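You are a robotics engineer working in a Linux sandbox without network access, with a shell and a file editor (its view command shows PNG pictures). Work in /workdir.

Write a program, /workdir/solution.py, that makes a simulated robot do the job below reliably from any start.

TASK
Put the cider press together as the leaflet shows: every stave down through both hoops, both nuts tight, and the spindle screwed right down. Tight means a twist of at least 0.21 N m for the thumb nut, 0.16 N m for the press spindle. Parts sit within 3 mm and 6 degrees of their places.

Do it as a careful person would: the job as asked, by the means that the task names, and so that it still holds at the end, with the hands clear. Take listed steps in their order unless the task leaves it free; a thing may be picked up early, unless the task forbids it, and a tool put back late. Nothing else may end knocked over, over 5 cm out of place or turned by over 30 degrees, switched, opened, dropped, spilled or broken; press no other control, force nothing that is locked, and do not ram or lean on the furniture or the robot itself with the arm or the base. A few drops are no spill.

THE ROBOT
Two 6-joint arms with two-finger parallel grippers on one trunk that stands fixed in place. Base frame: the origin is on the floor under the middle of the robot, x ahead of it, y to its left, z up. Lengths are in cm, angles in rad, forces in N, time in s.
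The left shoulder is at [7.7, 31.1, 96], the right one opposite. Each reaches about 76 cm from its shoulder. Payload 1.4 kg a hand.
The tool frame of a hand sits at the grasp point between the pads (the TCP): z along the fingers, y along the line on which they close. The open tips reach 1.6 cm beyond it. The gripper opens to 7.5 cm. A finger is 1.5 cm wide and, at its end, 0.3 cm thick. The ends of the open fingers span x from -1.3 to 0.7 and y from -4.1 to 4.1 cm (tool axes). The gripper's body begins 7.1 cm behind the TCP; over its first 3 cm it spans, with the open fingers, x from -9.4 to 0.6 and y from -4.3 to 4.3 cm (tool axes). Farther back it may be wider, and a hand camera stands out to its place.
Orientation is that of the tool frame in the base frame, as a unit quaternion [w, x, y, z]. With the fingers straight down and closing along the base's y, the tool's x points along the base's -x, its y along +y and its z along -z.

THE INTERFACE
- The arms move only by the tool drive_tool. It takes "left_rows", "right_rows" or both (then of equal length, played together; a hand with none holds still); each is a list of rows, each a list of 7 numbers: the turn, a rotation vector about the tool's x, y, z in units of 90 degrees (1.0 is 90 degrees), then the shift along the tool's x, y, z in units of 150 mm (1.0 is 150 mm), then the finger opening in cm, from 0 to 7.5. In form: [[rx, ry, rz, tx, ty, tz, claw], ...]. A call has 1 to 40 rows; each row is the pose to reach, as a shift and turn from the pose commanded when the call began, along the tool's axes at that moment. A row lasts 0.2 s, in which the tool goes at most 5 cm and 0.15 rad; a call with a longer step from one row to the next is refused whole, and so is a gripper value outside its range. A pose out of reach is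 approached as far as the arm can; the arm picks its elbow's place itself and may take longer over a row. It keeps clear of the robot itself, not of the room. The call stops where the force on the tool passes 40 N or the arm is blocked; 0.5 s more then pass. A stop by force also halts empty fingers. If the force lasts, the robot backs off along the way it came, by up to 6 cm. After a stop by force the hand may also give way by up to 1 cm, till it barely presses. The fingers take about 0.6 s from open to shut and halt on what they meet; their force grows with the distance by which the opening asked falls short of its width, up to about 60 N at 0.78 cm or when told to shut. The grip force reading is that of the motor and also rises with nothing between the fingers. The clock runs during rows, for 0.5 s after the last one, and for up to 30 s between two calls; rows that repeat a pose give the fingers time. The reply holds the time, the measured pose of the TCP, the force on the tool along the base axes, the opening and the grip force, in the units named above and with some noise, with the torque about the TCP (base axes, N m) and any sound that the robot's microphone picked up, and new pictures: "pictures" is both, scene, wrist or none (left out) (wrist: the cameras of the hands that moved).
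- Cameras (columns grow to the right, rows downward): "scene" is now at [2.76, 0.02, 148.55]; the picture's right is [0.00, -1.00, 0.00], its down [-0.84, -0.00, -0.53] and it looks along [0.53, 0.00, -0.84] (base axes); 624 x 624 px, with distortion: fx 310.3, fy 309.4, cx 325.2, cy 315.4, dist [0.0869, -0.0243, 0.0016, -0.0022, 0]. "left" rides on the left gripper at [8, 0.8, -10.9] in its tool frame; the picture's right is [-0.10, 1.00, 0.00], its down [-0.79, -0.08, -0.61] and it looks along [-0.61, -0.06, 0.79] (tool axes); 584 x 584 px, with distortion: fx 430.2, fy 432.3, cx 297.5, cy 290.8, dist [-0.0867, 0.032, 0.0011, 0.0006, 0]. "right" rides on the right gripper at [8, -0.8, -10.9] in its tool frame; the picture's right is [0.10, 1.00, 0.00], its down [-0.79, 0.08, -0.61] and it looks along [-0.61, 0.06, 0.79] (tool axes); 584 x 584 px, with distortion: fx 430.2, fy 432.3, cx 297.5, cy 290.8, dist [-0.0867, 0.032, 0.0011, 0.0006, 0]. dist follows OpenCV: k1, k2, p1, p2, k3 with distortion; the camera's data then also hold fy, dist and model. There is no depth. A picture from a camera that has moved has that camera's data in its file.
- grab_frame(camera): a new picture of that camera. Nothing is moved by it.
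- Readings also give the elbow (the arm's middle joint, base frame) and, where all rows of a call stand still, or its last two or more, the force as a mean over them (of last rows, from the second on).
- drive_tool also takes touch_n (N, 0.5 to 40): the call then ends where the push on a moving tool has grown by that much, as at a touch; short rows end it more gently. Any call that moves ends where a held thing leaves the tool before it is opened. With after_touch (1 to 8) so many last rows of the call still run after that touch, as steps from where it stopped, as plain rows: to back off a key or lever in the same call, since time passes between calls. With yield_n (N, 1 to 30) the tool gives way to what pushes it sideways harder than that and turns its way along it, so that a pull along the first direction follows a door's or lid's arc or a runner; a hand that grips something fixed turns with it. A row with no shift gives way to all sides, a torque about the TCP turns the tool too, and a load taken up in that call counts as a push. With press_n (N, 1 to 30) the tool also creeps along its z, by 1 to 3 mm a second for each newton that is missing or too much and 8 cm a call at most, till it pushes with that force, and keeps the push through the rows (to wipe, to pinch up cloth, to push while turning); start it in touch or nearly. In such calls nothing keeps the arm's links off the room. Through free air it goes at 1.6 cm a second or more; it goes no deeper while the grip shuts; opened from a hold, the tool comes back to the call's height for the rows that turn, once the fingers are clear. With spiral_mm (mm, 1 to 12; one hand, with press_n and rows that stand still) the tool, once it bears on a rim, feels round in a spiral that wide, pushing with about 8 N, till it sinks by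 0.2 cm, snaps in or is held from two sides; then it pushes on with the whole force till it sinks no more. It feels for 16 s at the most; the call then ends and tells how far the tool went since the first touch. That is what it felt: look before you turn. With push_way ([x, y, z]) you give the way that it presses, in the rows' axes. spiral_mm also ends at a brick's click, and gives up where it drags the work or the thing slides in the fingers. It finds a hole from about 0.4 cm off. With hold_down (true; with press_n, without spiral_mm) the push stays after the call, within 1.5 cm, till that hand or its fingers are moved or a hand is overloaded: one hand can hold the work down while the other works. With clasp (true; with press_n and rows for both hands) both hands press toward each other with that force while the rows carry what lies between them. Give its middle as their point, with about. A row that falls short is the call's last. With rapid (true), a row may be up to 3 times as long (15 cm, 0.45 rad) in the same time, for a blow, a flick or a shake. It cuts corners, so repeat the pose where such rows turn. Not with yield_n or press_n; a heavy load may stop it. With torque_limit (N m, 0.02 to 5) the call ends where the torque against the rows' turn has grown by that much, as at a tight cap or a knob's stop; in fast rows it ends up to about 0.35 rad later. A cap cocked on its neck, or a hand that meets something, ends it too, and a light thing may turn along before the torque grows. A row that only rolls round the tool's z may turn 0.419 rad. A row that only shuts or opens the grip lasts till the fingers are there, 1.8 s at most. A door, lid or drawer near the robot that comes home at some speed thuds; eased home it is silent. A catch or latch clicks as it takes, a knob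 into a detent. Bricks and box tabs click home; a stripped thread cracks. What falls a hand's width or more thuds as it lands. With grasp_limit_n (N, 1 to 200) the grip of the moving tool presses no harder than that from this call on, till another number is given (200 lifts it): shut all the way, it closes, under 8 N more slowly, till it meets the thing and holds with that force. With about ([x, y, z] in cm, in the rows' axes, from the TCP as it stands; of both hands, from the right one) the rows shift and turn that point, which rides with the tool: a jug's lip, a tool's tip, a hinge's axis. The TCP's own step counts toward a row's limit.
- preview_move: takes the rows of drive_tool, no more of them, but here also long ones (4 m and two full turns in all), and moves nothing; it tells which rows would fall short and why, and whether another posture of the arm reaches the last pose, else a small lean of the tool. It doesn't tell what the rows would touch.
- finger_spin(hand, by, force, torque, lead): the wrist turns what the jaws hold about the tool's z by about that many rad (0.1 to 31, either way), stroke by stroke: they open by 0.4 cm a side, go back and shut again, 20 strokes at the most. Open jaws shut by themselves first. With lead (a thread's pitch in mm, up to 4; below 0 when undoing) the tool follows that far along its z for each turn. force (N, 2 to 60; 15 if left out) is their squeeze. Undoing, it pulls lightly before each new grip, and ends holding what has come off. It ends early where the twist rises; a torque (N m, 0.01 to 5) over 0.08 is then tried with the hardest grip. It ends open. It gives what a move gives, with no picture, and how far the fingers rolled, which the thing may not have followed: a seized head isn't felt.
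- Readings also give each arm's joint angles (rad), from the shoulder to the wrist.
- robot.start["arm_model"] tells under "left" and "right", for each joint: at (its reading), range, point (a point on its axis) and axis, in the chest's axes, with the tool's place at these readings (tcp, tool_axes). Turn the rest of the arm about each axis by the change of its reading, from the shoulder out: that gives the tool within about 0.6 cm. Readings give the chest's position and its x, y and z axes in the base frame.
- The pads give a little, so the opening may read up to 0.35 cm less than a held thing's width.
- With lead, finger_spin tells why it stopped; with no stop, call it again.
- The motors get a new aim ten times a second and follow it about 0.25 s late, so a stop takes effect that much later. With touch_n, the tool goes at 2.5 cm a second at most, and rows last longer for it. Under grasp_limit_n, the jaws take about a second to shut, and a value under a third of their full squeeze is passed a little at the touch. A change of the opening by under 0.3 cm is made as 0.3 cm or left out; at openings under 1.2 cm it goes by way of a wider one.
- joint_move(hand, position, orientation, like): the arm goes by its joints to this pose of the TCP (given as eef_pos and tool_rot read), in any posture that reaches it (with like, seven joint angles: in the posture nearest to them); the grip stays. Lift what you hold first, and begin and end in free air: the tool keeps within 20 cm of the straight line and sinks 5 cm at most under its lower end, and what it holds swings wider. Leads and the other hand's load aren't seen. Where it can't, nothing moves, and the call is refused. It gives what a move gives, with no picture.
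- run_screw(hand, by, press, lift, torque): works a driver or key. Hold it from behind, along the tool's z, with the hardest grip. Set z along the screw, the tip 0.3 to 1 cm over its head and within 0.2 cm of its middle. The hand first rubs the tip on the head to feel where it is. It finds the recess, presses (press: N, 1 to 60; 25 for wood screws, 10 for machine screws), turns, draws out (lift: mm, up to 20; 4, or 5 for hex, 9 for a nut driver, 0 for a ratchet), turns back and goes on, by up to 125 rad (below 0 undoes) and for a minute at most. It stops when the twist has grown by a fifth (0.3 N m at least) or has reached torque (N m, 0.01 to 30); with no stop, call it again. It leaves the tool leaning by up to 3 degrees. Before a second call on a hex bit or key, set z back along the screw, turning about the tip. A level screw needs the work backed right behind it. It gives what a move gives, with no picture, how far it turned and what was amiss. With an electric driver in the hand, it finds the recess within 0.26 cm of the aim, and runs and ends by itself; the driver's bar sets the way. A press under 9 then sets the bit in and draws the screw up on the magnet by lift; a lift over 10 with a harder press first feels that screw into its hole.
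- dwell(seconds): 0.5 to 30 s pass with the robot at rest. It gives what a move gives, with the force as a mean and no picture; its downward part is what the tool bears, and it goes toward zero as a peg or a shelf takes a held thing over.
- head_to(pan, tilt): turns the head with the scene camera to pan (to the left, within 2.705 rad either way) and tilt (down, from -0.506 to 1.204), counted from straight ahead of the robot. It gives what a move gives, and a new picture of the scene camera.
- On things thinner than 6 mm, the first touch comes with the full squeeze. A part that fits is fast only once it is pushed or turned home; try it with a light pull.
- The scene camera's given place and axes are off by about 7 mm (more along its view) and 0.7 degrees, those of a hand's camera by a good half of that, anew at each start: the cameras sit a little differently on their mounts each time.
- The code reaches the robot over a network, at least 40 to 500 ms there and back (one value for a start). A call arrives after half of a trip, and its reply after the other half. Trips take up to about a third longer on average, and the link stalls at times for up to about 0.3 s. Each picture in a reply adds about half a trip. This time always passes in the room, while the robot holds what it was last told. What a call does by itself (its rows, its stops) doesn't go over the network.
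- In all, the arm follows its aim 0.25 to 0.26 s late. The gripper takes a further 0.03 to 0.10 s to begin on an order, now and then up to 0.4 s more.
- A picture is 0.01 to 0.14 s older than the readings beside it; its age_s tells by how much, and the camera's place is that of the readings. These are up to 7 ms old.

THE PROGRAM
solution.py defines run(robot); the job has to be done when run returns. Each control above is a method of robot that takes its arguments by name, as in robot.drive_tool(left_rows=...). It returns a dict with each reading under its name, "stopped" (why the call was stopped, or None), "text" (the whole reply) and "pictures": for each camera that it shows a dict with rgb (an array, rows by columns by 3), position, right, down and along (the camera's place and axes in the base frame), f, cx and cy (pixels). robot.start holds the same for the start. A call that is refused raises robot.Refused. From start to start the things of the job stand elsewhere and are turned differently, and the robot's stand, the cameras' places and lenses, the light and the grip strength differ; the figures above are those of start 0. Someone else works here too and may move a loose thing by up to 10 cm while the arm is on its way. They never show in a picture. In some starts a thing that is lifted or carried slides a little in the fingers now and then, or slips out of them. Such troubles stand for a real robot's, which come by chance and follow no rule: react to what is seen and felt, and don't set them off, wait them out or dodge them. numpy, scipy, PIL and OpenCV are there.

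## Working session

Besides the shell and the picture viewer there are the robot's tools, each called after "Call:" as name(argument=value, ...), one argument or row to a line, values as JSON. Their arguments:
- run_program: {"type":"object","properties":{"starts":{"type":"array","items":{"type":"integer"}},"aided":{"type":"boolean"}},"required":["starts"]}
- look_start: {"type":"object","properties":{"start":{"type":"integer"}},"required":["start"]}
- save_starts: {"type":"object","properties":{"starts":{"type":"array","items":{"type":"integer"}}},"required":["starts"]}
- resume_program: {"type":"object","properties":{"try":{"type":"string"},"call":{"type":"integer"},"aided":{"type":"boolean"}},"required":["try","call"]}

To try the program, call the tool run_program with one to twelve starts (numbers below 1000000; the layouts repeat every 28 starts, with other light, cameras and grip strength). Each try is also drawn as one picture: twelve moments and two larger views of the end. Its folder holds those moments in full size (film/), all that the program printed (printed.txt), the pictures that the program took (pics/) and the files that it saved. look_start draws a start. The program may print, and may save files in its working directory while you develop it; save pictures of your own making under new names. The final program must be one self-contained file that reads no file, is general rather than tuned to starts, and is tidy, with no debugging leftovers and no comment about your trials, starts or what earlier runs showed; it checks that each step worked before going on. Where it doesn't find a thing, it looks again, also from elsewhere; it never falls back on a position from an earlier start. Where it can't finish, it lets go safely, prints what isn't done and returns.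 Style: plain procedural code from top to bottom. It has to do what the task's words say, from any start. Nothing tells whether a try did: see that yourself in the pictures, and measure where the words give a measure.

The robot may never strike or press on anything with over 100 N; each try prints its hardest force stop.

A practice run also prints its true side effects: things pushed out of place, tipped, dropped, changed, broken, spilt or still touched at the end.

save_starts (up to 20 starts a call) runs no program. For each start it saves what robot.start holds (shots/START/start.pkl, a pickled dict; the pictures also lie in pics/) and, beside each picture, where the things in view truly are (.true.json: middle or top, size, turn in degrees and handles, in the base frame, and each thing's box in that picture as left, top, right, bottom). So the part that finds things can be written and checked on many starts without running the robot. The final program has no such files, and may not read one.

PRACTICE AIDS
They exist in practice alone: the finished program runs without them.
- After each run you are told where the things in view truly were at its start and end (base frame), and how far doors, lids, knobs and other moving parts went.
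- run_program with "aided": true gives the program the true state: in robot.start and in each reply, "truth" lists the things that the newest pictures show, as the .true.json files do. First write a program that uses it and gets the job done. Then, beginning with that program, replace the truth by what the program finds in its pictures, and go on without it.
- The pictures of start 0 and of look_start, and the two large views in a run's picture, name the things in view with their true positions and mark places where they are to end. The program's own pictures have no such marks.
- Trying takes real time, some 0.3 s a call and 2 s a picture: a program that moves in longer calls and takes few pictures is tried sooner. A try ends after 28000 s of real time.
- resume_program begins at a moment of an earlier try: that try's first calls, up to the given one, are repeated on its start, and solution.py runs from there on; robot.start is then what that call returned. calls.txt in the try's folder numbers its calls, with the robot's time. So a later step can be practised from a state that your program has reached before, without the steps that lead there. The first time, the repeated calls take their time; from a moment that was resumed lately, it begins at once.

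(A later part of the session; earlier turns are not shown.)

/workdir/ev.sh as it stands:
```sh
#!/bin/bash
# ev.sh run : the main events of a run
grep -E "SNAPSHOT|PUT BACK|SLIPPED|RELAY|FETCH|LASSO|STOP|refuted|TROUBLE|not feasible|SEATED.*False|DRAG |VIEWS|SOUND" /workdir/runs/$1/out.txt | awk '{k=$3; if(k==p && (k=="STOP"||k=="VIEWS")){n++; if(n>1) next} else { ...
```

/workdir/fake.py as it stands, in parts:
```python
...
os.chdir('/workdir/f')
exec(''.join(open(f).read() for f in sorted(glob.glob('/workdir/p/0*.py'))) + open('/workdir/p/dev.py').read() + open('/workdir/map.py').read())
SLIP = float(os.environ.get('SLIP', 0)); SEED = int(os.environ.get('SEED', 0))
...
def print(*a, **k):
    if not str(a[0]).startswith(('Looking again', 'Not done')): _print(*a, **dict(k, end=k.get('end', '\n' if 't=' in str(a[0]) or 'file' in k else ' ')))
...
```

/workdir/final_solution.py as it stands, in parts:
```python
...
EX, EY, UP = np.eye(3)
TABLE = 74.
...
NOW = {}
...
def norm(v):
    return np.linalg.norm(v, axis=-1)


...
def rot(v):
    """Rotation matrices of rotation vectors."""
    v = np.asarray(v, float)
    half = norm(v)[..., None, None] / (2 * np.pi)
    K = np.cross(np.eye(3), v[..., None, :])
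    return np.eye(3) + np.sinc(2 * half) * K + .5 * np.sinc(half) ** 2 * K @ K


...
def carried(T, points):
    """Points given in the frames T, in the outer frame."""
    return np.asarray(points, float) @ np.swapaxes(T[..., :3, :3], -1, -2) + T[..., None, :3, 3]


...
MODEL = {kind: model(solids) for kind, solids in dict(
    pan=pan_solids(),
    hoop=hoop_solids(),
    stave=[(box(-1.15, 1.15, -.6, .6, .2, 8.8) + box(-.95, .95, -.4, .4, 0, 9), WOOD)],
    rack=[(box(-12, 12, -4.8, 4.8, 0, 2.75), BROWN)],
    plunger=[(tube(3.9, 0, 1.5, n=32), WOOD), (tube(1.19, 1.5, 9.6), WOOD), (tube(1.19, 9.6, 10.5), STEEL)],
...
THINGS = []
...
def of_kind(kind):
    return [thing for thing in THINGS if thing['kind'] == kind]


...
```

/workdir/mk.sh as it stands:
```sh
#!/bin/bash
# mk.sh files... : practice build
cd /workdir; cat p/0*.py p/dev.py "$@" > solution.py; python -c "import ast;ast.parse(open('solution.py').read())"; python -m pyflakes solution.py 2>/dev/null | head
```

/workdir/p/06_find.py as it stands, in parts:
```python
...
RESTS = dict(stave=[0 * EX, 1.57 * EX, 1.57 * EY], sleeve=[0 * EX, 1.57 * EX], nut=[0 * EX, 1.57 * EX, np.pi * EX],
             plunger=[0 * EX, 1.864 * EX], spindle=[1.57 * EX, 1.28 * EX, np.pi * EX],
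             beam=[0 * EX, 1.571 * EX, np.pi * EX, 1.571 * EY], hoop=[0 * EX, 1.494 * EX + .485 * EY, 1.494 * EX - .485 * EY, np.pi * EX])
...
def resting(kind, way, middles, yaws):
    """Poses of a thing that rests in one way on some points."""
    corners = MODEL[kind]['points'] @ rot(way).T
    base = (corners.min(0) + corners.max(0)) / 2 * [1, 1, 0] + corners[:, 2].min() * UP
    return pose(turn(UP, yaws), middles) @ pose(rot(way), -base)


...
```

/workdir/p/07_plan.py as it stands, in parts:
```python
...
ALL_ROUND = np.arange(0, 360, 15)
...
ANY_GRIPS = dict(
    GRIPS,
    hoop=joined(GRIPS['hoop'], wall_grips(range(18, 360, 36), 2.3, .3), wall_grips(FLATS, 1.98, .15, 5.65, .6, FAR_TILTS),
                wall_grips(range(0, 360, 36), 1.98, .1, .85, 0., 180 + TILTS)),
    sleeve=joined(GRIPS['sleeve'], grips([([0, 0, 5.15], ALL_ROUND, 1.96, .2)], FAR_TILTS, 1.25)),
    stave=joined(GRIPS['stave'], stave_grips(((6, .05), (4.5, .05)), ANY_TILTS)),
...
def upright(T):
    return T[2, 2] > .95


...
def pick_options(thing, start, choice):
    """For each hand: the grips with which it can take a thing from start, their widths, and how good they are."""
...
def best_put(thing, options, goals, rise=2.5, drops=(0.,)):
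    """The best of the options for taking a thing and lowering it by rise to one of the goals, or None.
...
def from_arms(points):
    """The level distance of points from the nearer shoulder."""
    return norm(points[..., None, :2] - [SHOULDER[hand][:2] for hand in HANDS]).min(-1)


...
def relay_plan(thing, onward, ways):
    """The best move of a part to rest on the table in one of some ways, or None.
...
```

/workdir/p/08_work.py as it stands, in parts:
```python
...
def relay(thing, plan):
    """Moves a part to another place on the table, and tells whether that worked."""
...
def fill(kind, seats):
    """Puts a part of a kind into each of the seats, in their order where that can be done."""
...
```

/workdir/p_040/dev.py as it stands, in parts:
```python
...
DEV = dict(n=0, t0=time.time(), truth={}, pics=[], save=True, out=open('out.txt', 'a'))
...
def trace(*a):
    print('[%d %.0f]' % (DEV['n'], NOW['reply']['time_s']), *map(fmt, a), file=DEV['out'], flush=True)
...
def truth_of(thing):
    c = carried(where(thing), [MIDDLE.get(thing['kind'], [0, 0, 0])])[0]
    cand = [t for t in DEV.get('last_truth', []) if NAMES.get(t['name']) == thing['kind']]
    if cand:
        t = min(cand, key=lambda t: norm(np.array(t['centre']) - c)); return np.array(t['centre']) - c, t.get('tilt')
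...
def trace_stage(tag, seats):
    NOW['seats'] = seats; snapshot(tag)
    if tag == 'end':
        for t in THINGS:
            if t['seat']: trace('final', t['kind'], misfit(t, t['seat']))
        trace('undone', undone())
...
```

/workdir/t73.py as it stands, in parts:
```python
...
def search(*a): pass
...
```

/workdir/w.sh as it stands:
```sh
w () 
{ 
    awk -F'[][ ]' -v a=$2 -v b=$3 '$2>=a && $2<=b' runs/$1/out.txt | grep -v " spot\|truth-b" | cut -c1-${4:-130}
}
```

```bash
cd /workdir && cat > p/x10.py <<'EOF'


def upset(kind, mids, end):
    thing = of_kind(kind)[0]
    def onward(T):
        spot = carried(T, [MODEL[kind]['middle']])[0] * [1, 1, 0] + TABLE * UP
        return best_put(thing, pick_options(thing, T, ANY_GRIPS), resting(kind, end, spot[None], np.radians(ALL_ROUND)))
    for _ in range(6):
        search()
        if norm(np.abs(thing['T'][2, :3]) - np.abs(rot(end)[2])) < .2 and thing['T'][2, 2] < .5: break
        plan = (not upright(thing['T']) and relay_plan(thing, lambda T: dict(worth=9), [end])) or relay_plan(thing, onward, mids) or relay_plan(thing, lambda T: dict(worth=.6 - .02 * from_arms(T[:3, 3])), [0 * EX])
        if not plan: trace('UPSET no plan'); break
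        relay(thing, plan)
    search()
    trace('UPSET', kind, thing['T'][2, :3], truth_of(thing)); print('upset', kind, thing['T'][2, :3].round(2))
    for t in THINGS: t['tries'] = 0


def build(seats):
    if not DEV.get('hoop'):
        DEV['hoop'] = 1; upset('hoop', RESTS['hoop'][1:3], np.pi * EX); trace_stage('uphoop', seats)
    fill('hoop', seats['hoop']); trace_stage('hoop', seats); print('hoop seated')
    fill('sleeve', seats['sleeve'])
    if not DEV.get('beam'):
        DEV['beam'] = 1; upset('beam', RESTS['beam'][3:], RESTS['beam'][1 + int(NOW['robot'].start['left_eef_pos'][0] * 100) % 2]); trace_stage('upbeam', seats)
    fill('beam', seats['beam']); trace_stage('beam', seats); print('beam seated')


def undone():
    return [kind for kind in ('hoop', 'beam') if not of_kind(kind)[0]['seat']]
EOF
grep -n "def resting" -A12 p/06_find.py; sed -e "s#open('/workdir/map.py').read())#open('/workdir/map.py').read() + open('/workdir/p/x10.py').read())#" fake.py > fake10.py; export OMP_NUM_THREADS=1; (timeout 500 python fake10.py 7 & timeout 500 python fake10.py 13; wait) 2>&1 | cut -c1-400
```

```text
139:def resting(kind, way, middles, yaws):
140-    """Poses of a thing that rests in one way on some points."""
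141-    corners = MODEL[kind]['points'] @ rot(way).T
142-    base = (corners.min(0) + corners.max(0)) / 2 * [1, 1, 0] + corners[:, 2].min() * UP
143-    return pose(turn(UP, yaws), middles) @ pose(rot(way), -base)
144-
145-
146-def known_room():
147-    return prism_set([(BULK[thing['kind']], thing['T']) for thing in others_than([]) if not thing['hand']] + NOW['walls'])
148-
149-
150-def landing_spots(kind, propped):
151-    """The points on which a thing may rest freely, or those on which it may stand while it leans on another.
7 0 upset hoop [0.00 -0.00 -1.00] hoop seated upset beam [0.00 1.00 -0.00] beam seated The press is put together.    t=473 calls=174 pics=96 cpu=114 awk 7.3 drags 2 fetch 0 lasso 0 relays ['spindle', 'hoop', 'hoop', 'hoop', 'beam', 'beam', 'beam', 'beam'] minworth 0.24 drops [] strokes [] moved [] fell [] reach 0
13 0 upset hoop [0.00 0.00 -1.00] hoop seated upset beam [0.00 1.00 -0.00] beam seated The press is put together.    t=469 calls=158 pics=86 cpu=137 awk 0.0 drags 1 fetch 0 lasso 0 relays ['plunger', 'hoop', 'hoop', 'hoop', 'beam', 'beam', 'beam'] minworth 0.55 drops [] strokes [] moved [] fell [] reach 0
```

```bash
cd /workdir && cp final_solution.py final_041.py && ./mk.sh p/x10.py
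```

```text
(no output)
```

Call:
run_program(
  starts=[427,433,425,444],
  aided=true,
)

```text
start 427: the program ran to its end; ended at 943 s after 340 calls; force stops 0; side effects: none; picture: runs/042_start427/film.png
truly, at the start (base frame, cm): press pan middle [54.5, 2.9, 83.0], turned -25.0 degrees; hoop frame middle [67.9, -21.1, 77.1], turned 180.0 degrees; stave middle [48.1, 40.6, 79.1], turned -83.0 degrees; stave middle [48.6, 36.1, 79.1], turned -83.0 degrees; stave middle [49.2, 31.5, 79.1], turned -83.0 degrees; stave middle [49.7, 26.9, 79.1], turned -83.0 degrees; stave middle [50.2, 22.3, 79.1], turned -83.0 degrees; stave middle [53.2, 41.2, 79.1], turned -83.0 degrees; stave middle [53.8, 36.7, 79.1], turned -83.0 degrees; stave middle [54.3, 32.1, 79.1], turned -83.0 degrees; stave middle [54.9, 27.5, 79.1], turned -83.0 degrees; stave middle [55.4, 23.0, 79.1], turned -83.0 degrees; wooden plunger middle [48.6, -17.3, 79.2], turned -84.0 degrees; crossbeam middle [68.0, 39.3, 75.1], turned -44.0 degrees; spacer sleeve middle [45.7, -37.1, 76.8], turned 109.0 degrees; spacer sleeve middle [63.9, -35.7, 76.8], turned 26.0 degrees
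truly, at the end (base frame, cm): press pan middle [54.8, 8.1, 83.0], turned 9.0 degrees; hoop frame middle [54.5, 9.5, 80.1], turned -171.0 degrees; stave middle [48.1, 40.6, 79.1], turned -83.0 degrees; stave middle [48.6, 36.1, 79.1], turned -83.0 degrees; stave middle [49.2, 31.5, 79.1], turned -83.0 degrees; stave middle [49.7, 26.9, 79.1], turned -83.0 degrees; stave middle [50.2, 22.3, 79.1], turned -83.0 degrees; stave middle [53.2, 41.2, 79.1], turned -83.0 degrees; stave middle [53.8, 36.7, 79.1], turned -83.0 degrees; stave middle [54.3, 32.1, 79.1], turned -83.0 degrees; stave middle [54.9, 27.5, 79.1], turned -83.0 degrees; stave middle [55.4, 23.0, 79.1], turned -83.0 degrees; wooden plunger middle [48.6, -17.3, 79.2], turned -84.0 degrees; crossbeam middle [54.5, 9.4, 89.9], turned 9.0 degrees; spacer sleeve middle [46.2, 8.2, 86.0], turned 162.0 degrees; spacer sleeve middle [63.0, 10.9, 86.0], turned 109.0 degrees
upset hoop [0.00 0.00 -1.00]
hoop seated
upset beam [0.00 1.00 0.02]
Looking again: the beam has slipped out
beam seated
The press is put together.

start 433: the program ran to its end; ended at 1619 s after 515 calls; force stops 0; side effects: none; picture: runs/042_start433/film.png
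truly, at the start (base frame, cm): press pan middle [55.3, 1.5, 83.0], turned 179.0 degrees; hoop frame middle [66.6, -38.8, 77.1], turned -43.0 degrees; stave middle [38.0, 41.2, 79.1], turned -89.0 degrees; stave middle [38.0, 36.6, 79.1], turned -89.0 degrees; stave middle [38.1, 32.0, 79.1], turned -89.0 degrees; stave middle [38.2, 27.4, 79.1], turned -89.0 degrees; stave middle [38.2, 22.8, 79.1], turned -89.0 degrees; stave middle [43.2, 41.3, 79.1], turned -89.0 degrees; stave middle [43.2, 36.7, 79.1], turned -89.0 degrees; stave middle [43.3, 32.1, 79.1], turned -89.0 degrees; stave middle [43.4, 27.5, 79.1], turned -89.0 degrees; stave middle [43.4, 22.9, 79.1], turned -89.0 degrees; wooden plunger middle [35.7, -12.3, 79.2], turned 8.0 degrees; crossbeam middle [59.4, 32.6, 75.1], turned 168.0 degrees; spacer sleeve middle [61.8, -17.3, 76.8], turned -39.0 degrees; spacer sleeve middle [42.1, -39.6, 76.8], turned 5.0 degrees
truly, at the end (base frame, cm): press pan middle [44.8, 7.5, 83.0], turned -146.0 degrees; hoop frame middle [45.5, 6.4, 80.1], turned -1.0 degrees; stave middle [38.0, 41.2, 79.1], turned -89.0 degrees; stave middle [38.0, 36.6, 79.1], turned -89.0 degrees; stave middle [38.1, 32.0, 79.1], turned -89.0 degrees; stave middle [38.2, 27.4, 79.1], turned -89.0 degrees; stave middle [38.2, 22.8, 79.1], turned -89.0 degrees; stave middle [43.2, 41.3, 79.1], turned -89.0 degrees; stave middle [43.2, 36.7, 79.1], turned -89.0 degrees; stave middle [43.3, 32.1, 79.1], turned -89.0 degrees; stave middle [43.4, 27.5, 79.1], turned -89.0 degrees; stave middle [43.4, 22.9, 79.1], turned -89.0 degrees; wooden plunger middle [35.7, -12.3, 79.2], turned 8.0 degrees; crossbeam middle [59.4, 32.6, 75.1], turned 168.0 degrees; spacer sleeve middle [61.8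, -17.3, 76.8], turned -39.0 degrees; spacer sleeve middle [52.5, 11.2, 79.8], turned 69.0 degrees
upset hoop [-0.00 0.00 -1.00]
hoop seated
Trouble: I cannot find the sleeve
Trouble: I cannot find the sleeve
Trouble: I cannot find the sleeve
Trouble: I cannot find the sleeve
Trouble: I cannot find the sleeve
Not done: beam

start 425: the program ran to its end; ended at 3288 s after 569 calls; force stops 0; side effects: none; picture: runs/042_start425/film.png
truly, at the start (base frame, cm): press pan middle [56.4, -4.0, 83.0], turned -94.0 degrees; hoop frame middle [58.0, -34.1, 77.1], turned -82.0 degrees; stave middle [46.5, 38.1, 79.1], turned -101.0 degrees; stave middle [45.7, 33.6, 79.1], turned -101.0 degrees; stave middle [44.8, 29.1, 79.1], turned -101.0 degrees; stave middle [44.0, 24.5, 79.1], turned -101.0 degrees; stave middle [43.1, 20.0, 79.1], turned -101.0 degrees; stave middle [51.6, 37.2, 79.1], turned -101.0 degrees; stave middle [50.8, 32.6, 79.1], turned -101.0 degrees; stave middle [49.9, 28.1, 79.1], turned -101.0 degrees; stave middle [49.1, 23.6, 79.1], turned -101.0 degrees; stave middle [48.2, 19.1, 79.1], turned -101.0 degrees; wooden plunger middle [37.8, -10.8, 79.2], turned -138.0 degrees; crossbeam middle [68.3, 30.0, 75.1], turned -44.0 degrees; spacer sleeve middle [40.3, -21.6, 76.8], turned 114.0 degrees; spacer sleeve middle [46.7, -26.3, 76.8], turned 145.0 degrees
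truly, at the end (base frame, cm): press pan middle [39.9, 1.3, 83.0], turned -83.0 degrees; hoop frame middle [45.6, -35.9, 78.0], turned -154.0 degrees; stave middle [46.5, 38.1, 79.1], turned -101.0 degrees; stave middle [45.7, 33.6, 79.1], turned -101.0 degrees; stave middle [44.8, 29.1, 79.1], turned -101.0 degrees; stave middle [44.0, 24.5, 79.1], turned -101.0 degrees; stave middle [43.1, 20.0, 79.1], turned -101.0 degrees; stave middle [51.6, 37.2, 79.1], turned -101.0 degrees; stave middle [50.8, 32.6, 79.1], turned -101.0 degrees; stave middle [49.9, 28.1, 79.1], turned -101.0 degrees; stave middle [49.1, 23.6, 79.1], turned -101.0 degrees; stave middle [48.2, 19.1, 79.1], turned -101.0 degrees; wooden plunger middle [43.7, -54.9, 79.2], turned 139.0 degrees; crossbeam middle [68.3, 30.0, 75.1], turned -44.0 degrees; spacer sleeve middle [40.3, -21.6, 76.8], turned 114.0 degrees; spacer sleeve middle [46.7, -26.3, 76.8], turned 145.0 degrees
Trouble: I cannot find the hoop, nut
Trouble: I cannot find the hoop, nut
Trouble: I cannot find the hoop, nut
Trouble: I cannot find the hoop, nut
Trouble: I cannot find the hoop, nut
Not done: hoop, beam

start 444: the program ran to its end; ended at 940 s after 338 calls; force stops 0; side effects: none; picture: runs/042_start444/film.png
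truly, at the start (base frame, cm): press pan middle [61.8, -6.9, 83.0], turned 73.0 degrees; hoop frame middle [64.5, -32.8, 77.1], turned -101.0 degrees; stave middle [38.8, 29.5, 79.1], turned -64.0 degrees; stave middle [40.8, 25.4, 79.1], turned -64.0 degrees; stave middle [42.8, 21.2, 79.1], turned -64.0 degrees; stave middle [44.9, 17.1, 79.1], turned -64.0 degrees; stave middle [46.9, 13.0, 79.1], turned -64.0 degrees; stave middle [43.4, 31.8, 79.1], turned -64.0 degrees; stave middle [45.5, 27.7, 79.1], turned -64.0 degrees; stave middle [47.5, 23.5, 79.1], turned -64.0 degrees; stave middle [49.5, 19.4, 79.1], turned -64.0 degrees; stave middle [51.6, 15.3, 79.1], turned -64.0 degrees; wooden plunger middle [41.4, -28.4, 79.2], turned -2.0 degrees; crossbeam middle [59.5, 26.7, 75.1], turned -86.0 degrees; spacer sleeve middle [57.0, -49.9, 76.8], turned 100.0 degrees; spacer sleeve middle [46.1, -4.3, 76.8], turned -84.0 degrees
truly, at the end (base frame, cm): press pan middle [49.6, -5.0, 83.0], turned 86.0 degrees; hoop frame middle [48.2, -4.9, 80.1], turned -94.0 degrees; stave middle [38.8, 29.5, 79.1], turned -64.0 degrees; stave middle [40.8, 25.4, 79.1], turned -64.0 degrees; stave middle [42.8, 21.2, 79.1], turned -64.0 degrees; stave middle [44.9, 17.1, 79.1], turned -64.0 degrees; stave middle [46.9, 13.0, 79.1], turned -64.0 degrees; stave middle [43.4, 31.8, 79.1], turned -64.0 degrees; stave middle [45.5, 27.7, 79.1], turned -64.0 degrees; stave middle [47.5, 23.5, 79.1], turned -64.0 degrees; stave middle [49.5, 19.4, 79.1], turned -64.0 degrees; stave middle [51.6, 15.3, 79.1], turned -64.0 degrees; wooden plunger middle [41.4, -28.4, 79.2], turned -2.0 degrees; crossbeam middle [48.2, -4.9, 89.9], turned 86.0 degrees; spacer sleeve middle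 [47.6, -13.4, 86.0], turned 111.0 degrees; spacer sleeve middle [48.8, 3.5, 86.0], turned -59.0 degrees
upset hoop [0.00 -0.00 -1.00]
hoop seated
upset beam [0.00 1.00 -0.00]
beam seated
The press is put together.
```

```bash
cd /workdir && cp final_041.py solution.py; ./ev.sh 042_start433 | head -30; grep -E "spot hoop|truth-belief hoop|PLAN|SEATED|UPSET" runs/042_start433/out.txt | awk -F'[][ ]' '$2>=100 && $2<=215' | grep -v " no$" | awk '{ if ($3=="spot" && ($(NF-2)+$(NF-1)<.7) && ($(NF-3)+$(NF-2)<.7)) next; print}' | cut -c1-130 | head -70
```

```text
[39 78] SNAPSHOT survey call 39 real 98 cpu 17
[43 86]   VIEWS 1 spindle (left left) ()
[43 86] RELAY spindle left 0.68 [52.67 16.72 76.13] [62.07 40.11 76.29]
[61 154]   VIEWS 2 spindle (left left) ()
[61 154] DRAG -8.50 [-10.61 10.61 0.00] (right 0.02)
[78 211]   VIEWS 3 pan (left right) (((44.80 7.50 83.00) 0))
[78 211] SNAPSHOT pan call 78 real 303 cpu 85
[78 211] RELAY hoop right 0.19 [67.70 -38.70 74.00] [46.98 -53.29 80.02]
[95 280]   VIEWS 4 hoop (right right) (((52.00 -47.90 77.10) 0))
[95 280] RELAY hoop right 0.19 [53.01 -47.94 74.06] [64.12 -39.02 80.02]
[113 349]   VIEWS 5 hoop (right right) (((63.30 -42.00 80.00) 90))
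[113 349] RELAY hoop right 0.19 [64.21 -38.89 80.06] [59.39 -28.91 80.20]
[130 408]   VIEWS 6 hoop (right right) (((58.10 -28.60 77.10) 180))
[130 408] SNAPSHOT uphoop call 130 real 563 cpu 187
[130 408] RELAY hoop right 0.13 [59.27 -28.75 80.24] [49.56 -50.38 80.02]
[136 450]   VIEWS 7 hoop (right right) (((54.70 -30.60 77.10) 180))
[164 536] SNAPSHOT hoop call 164 real 724 cpu 236
[188 585] SEATED sleeve False (0.00 -0.00 0.00)
[194 601]   VIEWS 8 sleeve (right left) (((61.80 -17.30 76.80) 0) ((52.50 11.20 79.80) 0))
[200 625]   VIEWS 9 sleeve (right left) (((61.80 -17.30 76.80) 0) ((52.50 11.20 79.80) 0))
   ... 27 more
[253 779] TROUBLE Traceback (most recent call last):
[260 803]   VIEWS 37 sleeve (left right) (((61.80 -17.30 76.80) 0) ((52.50 11.20 79.80) 0))
[265 818]   VIEWS 38 sleeve (right left) (((61.80 -17.30 76.80) 0) ((52.50 11.20 79.80) 0))
   ... 27 more
[317 983] TROUBLE Traceback (most recent call last):
[324 1006]   VIEWS 66 sleeve (left right) (((61.80 -17.30 76.80) 0) ((52.50 11.20 79.80) 0))
[329 1024]   VIEWS 67 sleeve (left left) (((61.80 -17.30 76.80) 0) ((52.50 11.20 79.80) 0))
   ... 27 more
[381 1185] TROUBLE Traceback (most recent call last):
[104 328]     truth-belief hoop [-1.06 0.10 0.01] tilt 90 pan [-1.16 -0.00 0.08]
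[108 336]     truth-belief hoop [-1.03 0.14 -0.02] tilt 90 pan [-1.13 -0.05 0.08]
[113 349]     spot hoop [64.43 -41.96 80.08] yaw 4 tilt 90 0.39 0.44  3.00 
[113 349]     spot hoop [64.45 -41.95 80.06] yaw -176 tilt 90 0.29 0.36  3.00 
[113 349]     spot hoop [64.44 -41.95 80.06] yaw -176 tilt 90 0.19 0.32  0.80 
[113 349]     spot hoop [64.42 -41.96 80.08] yaw 4 tilt 90 0.20 0.36  3.00 
[113 349]     spot hoop [64.43 -41.96 80.08] yaw -176 tilt 90 0.39 0.44  3.00 
[113 349]     truth-belief hoop [-1.13 -0.02 -0.07] tilt 90 pan [-1.13 -0.06 0.08]
[115 377]     truth-belief hoop [-1.11 0.03 -0.07] tilt 90 pan [-1.12 -0.05 0.08]
[117 380]     truth-belief hoop [-1.08 0.14 -0.09] tilt 90 pan [-1.12 -0.05 0.08]
[122 392]     truth-belief hoop [-1.09 -0.02 -0.01] tilt 179 pan [-1.11 -0.06 0.08]
[126 399]     truth-belief hoop [-1.18 0.10 -0.01] tilt 180 pan [-1.19 0.08 0.08]
[130 408]     spot hoop [59.30 -28.72 77.09] yaw 64 tilt 180 0.13 0.40  0.79 
[130 408]     spot hoop [59.29 -28.72 77.09] yaw -80 tilt 180 0.37 0.47  3.00 
[130 408]     spot hoop [59.29 -28.72 77.09] yaw 100 tilt 180 0.37 0.47  3.00 
[130 408]     spot hoop [59.30 -28.72 77.09] yaw -44 tilt 180 0.15 0.40  3.00 
[130 408]     spot hoop [59.30 -28.72 77.09] yaw 136 tilt 180 0.15 0.40  3.00 
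[130 408]     spot hoop [59.29 -28.72 77.09] yaw -152 tilt 180 0.13 0.42  3.00 
[130 408]     spot hoop [59.29 -28.72 77.09] yaw 100 tilt 180 0.37 0.47  3.00 
[130 408]     truth-belief hoop [-1.17 0.15 -0.04] tilt 180 pan [-1.15 0.07 0.07]
[130 408] UPSET hoop [-0.00 0.00 -1.00] ([-1.17 0.15 -0.04] 180)
[136 450]     spot hoop [55.83 -30.77 77.02] yaw -80 tilt 180 0.00 0.50  1.14 
[136 450]     spot hoop [55.83 -30.77 77.02] yaw 100 tilt 180 0.00 0.51  1.14 
[136 450]     spot hoop [55.83 -30.77 77.01] yaw 172 tilt 180 0.00 0.47  1.20 
[136 450]     spot hoop [55.83 -30.77 77.02] yaw -152 tilt 180 0.17 0.47  1.21 
[136 450]     spot hoop [55.83 -30.77 77.01] yaw -8 tilt 180 0.00 0.47  1.11 
[136 450]     spot hoop [55.83 -30.77 77.01] yaw 64 tilt 180 0.20 0.46  -0.51 
[136 450]     spot hoop [59.58 -28.85 77.18] yaw 99 tilt 179 -0.53 0.06  2.92 
[136 450]     truth-belief hoop [-1.10 0.18 -0.03] tilt 180 pan [-1.15 0.05 0.07]
[136 450] PLAN hoop right 0.81 1.98 0.00 30.10
[138 475]     truth-belief hoop [-1.10 0.20 -0.05] tilt 180 pan [-1.15 0.06 0.07]
[140 478]     truth-belief hoop [-1.10 0.21 -0.05] tilt 180 pan [-1.14 0.06 0.07]
[147 495]     truth-belief hoop [-1.13 0.05 -0.08] tilt 179 pan [-1.12 0.07 0.08]
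[150 502]     truth-belief hoop [-1.13 0.09 -0.13] tilt 179 pan [-1.11 0.08 0.07]
[159 522]     truth-belief hoop [-1.16 0.03 -0.04] tilt 179 pan [-1.12 0.07 0.08]
[164 536]     truth-belief hoop [-1.22 0.13 0.05] tilt 179 pan [-1.14 0.07 0.07]
[164 536] SEATED hoop True (0.06 0.12 0.00)
[164 536] PLAN sleeve right 0.87 1.96 0.00 47.57
[188 585] SEATED sleeve False (0.00 -0.00 0.00)
```

```bash
cd /workdir && ./ev.sh 042_start425 | head -24; source w.sh; w 042_start425 95 135 150 | head -40
```

```text
[39 66] SNAPSHOT survey call 39 real 90 cpu 18
[39 66] RELAY plunger right 0.92 [37.78 -11.46 74.00] [43.88 -55.87 74.00]
[52 118] DRAG -8.50 [-11.59 -3.11 0.00] (left 0.02)
[67 158]   VIEWS 1 pan (right right) (((49.70 -5.80 83.00) 0))
[67 158] DRAG 8.50 [-12.00 0.00 0.00] (left 0.02)
[84 204]   VIEWS 2 pan (left right) (((41.50 -4.20 83.00) 0))
[84 204] DRAG -8.50 [-1.55 5.80 0.00] (left 0.02)
[101 249]   VIEWS 3 pan (left left) (((39.90 1.30 83.00) 0))
[101 249] SNAPSHOT pan call 101 real 355 cpu 99
[101 249] RELAY hoop right 0.20 [58.17 -34.88 74.00] [46.60 -39.96 80.02]
[118 315] refuted nut 0.10 56
[118 315]   VIEWS 4 hoop (right right) (((45.60 -35.90 78.00) 9))
[118 315]   VIEWS 5 nut (right right) ()
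   ... 70 more
[206 919] TROUBLE Traceback (most recent call last):
[212 946]   VIEWS 76 hoop (right right) (((45.60 -35.90 78.00) 9))
[212 946]   VIEWS 77 nut (right right) ()
   ... 70 more
[299 1548] TROUBLE Traceback (most recent call last):
[305 1572]   VIEWS 148 hoop (right right) (((45.60 -35.90 78.00) 9))
[305 1572]   VIEWS 149 nut (right right) ()
   ... 17 more
[337 1817] refuted nut 0.15 69
[339 1822]   VIEWS 167 hoop (right right) (((45.60 -35.90 78.00) 9))
[99 245]   see28 l lea:44/0.61 rac:95/0.72 sta:57/0.41 sta:65/0.40 sta:49/0.48 sta:47/0.44 sta:32/0.48 sta:1/0.03 hoo:402/0.50 bea:95/0.65 blo:45/0.58
[101 249]   see29 l lea:59/0.53 hoo:250/0.46 plu:57/0.50 blo:15/0.72 sle:32/0.65 sle:30/0.59 nut:21/0.55 nut:25/0.22 |u|=1.7
[101 249]   VIEWS 3 pan (left left) (((39.90 1.30 83.00) 0))
[101 249]   see30 l pan:694/0.56 lea:59/0.53 hoo:250/0.46 plu:50/0.57 blo:15/0.73 sle:32/0.66 sle:30/0.60 nut:21/0.56 nut:15/0.36 |u|=0.7
[101 249] pan at [41.38 0.60 73.88] [0.24 -0.42 -0.03 -0.00 -0.00 0.02] 0.00
[101 249] SNAPSHOT pan call 101 real 355 cpu 99
[101 249] RELAY hoop right 0.20 [58.17 -34.88 74.00] [46.60 -39.96 80.02]
[102 285] in sight hoop 0.74
[103 285]   see31 r hoo:1905/0.66 sle:64/0.65 sle:77/0.67 nut:43/0.69 nut:104/0.65 |u|=2.2
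[104 288] in sight hoop 0.60
[105 288]   see32 r hoo:2091/0.65 sle:52/0.70 sle:41/0.63 nut:11/0.61 nut:132/0.66 |u|=2.0
[106 290] at grip hoop [-0.14 -0.05 0.01 -0.00 -0.00 0.00] (1.00 -1.30 -0.70)
[107 292] width 1.94 1.98 4.78 57.90
[110 299]   see33 r hoo:1844/0.67 lea:143/0.62 |u|=2.2
[114 306]   see34 r hoo:1176/0.05 nut:35/0.66 |u|=1.4
[114 306]   see35 r hoo:1413/0.07 nut:56/0.65 |u|=1.5
[114 306]   see36 r hoo:1154/0.05 nut:34/0.66 |u|=1.4
[116 310]   see37 r lea:0/0.00 plu:154/0.70 nut:13/0.00 |u|=0.7
[118 315]   see38 r lea:64/0.37 pan:205/0.50 bea:47/0.58 plu:11/0.64 blo:36/0.43 spi:30/0.82 sle:29/0.60 sle:40/0.20 nut:55/0.69 nut:54/0.02 |u|=2.0
[118 315]   see39 r sle:40/0.23 |u|=0.0
[118 315]   see40 r nut:56/0.10 |u|=0.0
[118 315] refuted nut 0.10 56
[118 315]   VIEWS 4 hoop (right right) (((45.60 -35.90 78.00) 9))
[118 315]   VIEWS 5 nut (right right) ()
[120 340]   see41 r lea:86/0.61 plu:52/0.65 sle:46/0.67 nut:32/0.53 |u|=1.6
[122 345]   see42 r lea:0/0.00 plu:128/0.67 |u|=0.7
[122 345]   VIEWS 6 hoop (right right) (((45.60 -35.90 78.00) 9))
[122 345]   VIEWS 7 nut (right right) ()
[124 371]   see43 r lea:49/0.52 plu:139/0.66 sle:52/0.73 sle:44/0.75 nut:70/0.61 |u|=1.7
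[126 375]   see44 r lea:89/0.52 pan:226/0.47 rac:3/0.42 bea:52/0.67 blo:45/0.55 spi:31/0.70 sle:41/0.76 sle:46/0.51 nut:67/0.73 |u|=2.3
[126 375]   VIEWS 8 hoop (right right) (((45.60 -35.90 78.00) 9))
[126 375]   VIEWS 9 nut (right right) ()
[129 409]   see45 s lea:177/0.64 pan:322/0.47 rac:85/0.66 sta:27/0.32 sta:27/0.36 sta:28/0.32 sta:27/0.40 sta:28/0.33 sta:28/0.36 sta:28/0.30 sta:28/0
[129 409]   VIEWS 10 hoop (scene) (((45.60 -35.90 78.00) 9))
[129 409]   see46 s hoo:533/0.27 lea:177/0.64 pan:320/0.48 rac:85/0.67 sta:27/0.32 sta:27/0.38 sta:28/0.33 sta:27/0.40 sta:28/0.33 sta:28/0.36 sta:28/
[131 420]   see47 r lea:130/0.53 pan:265/0.51 rac:15/0.47 sta:26/0.28 sta:6/0.40 sta:15/0.33 sta:15/0.26 sta:14/0.27 sta:14/0.27 bea:13/0.22 sle:60/0.
[133 424]   see48 r lea:0/0.00 plu:126/0.66 sle:72/0.72 |u|=1.1
[133 424]   VIEWS 11 hoop (right right) (((45.60 -35.90 78.00) 9))
[133 424]   VIEWS 12 nut (right right) ()
[133 424]   VIEWS 13 nut (scene) ()
```

```bash
cd /workdir && md5sum solution.py final_041.py && wc -l solution.py p/0*.py && ls runs | tail -20
```

```text
45e1fc4b3bc9fde7fdf27ad06c89dd24  solution.py
45e1fc4b3bc9fde7fdf27ad06c89dd24  final_041.py
  2479 solution.py
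   177 p/01_geometry.py
   167 p/02_shapes.py
   202 p/03_edges.py
   301 p/04_belief.py
   258 p/05_moves.py
   280 p/06_find.py
   288 p/07_plan.py
   149 p/07b_look.py
   329 p/08_work.py
   105 p/09_screw.py
   173 p/09b_pan.py
   102 p/09c_run.py
  5010 total
040_start1000
040_start1001
040_start1002
040_start1003
041_start1004
041_start1005
041_start1006
041_start1007
041_start1008
041_start1009
041_start1010
041_start1011
041_start1012
041_start1013
041_start1014
041_start1015
042_start425
042_start427
042_start433
042_start444
```

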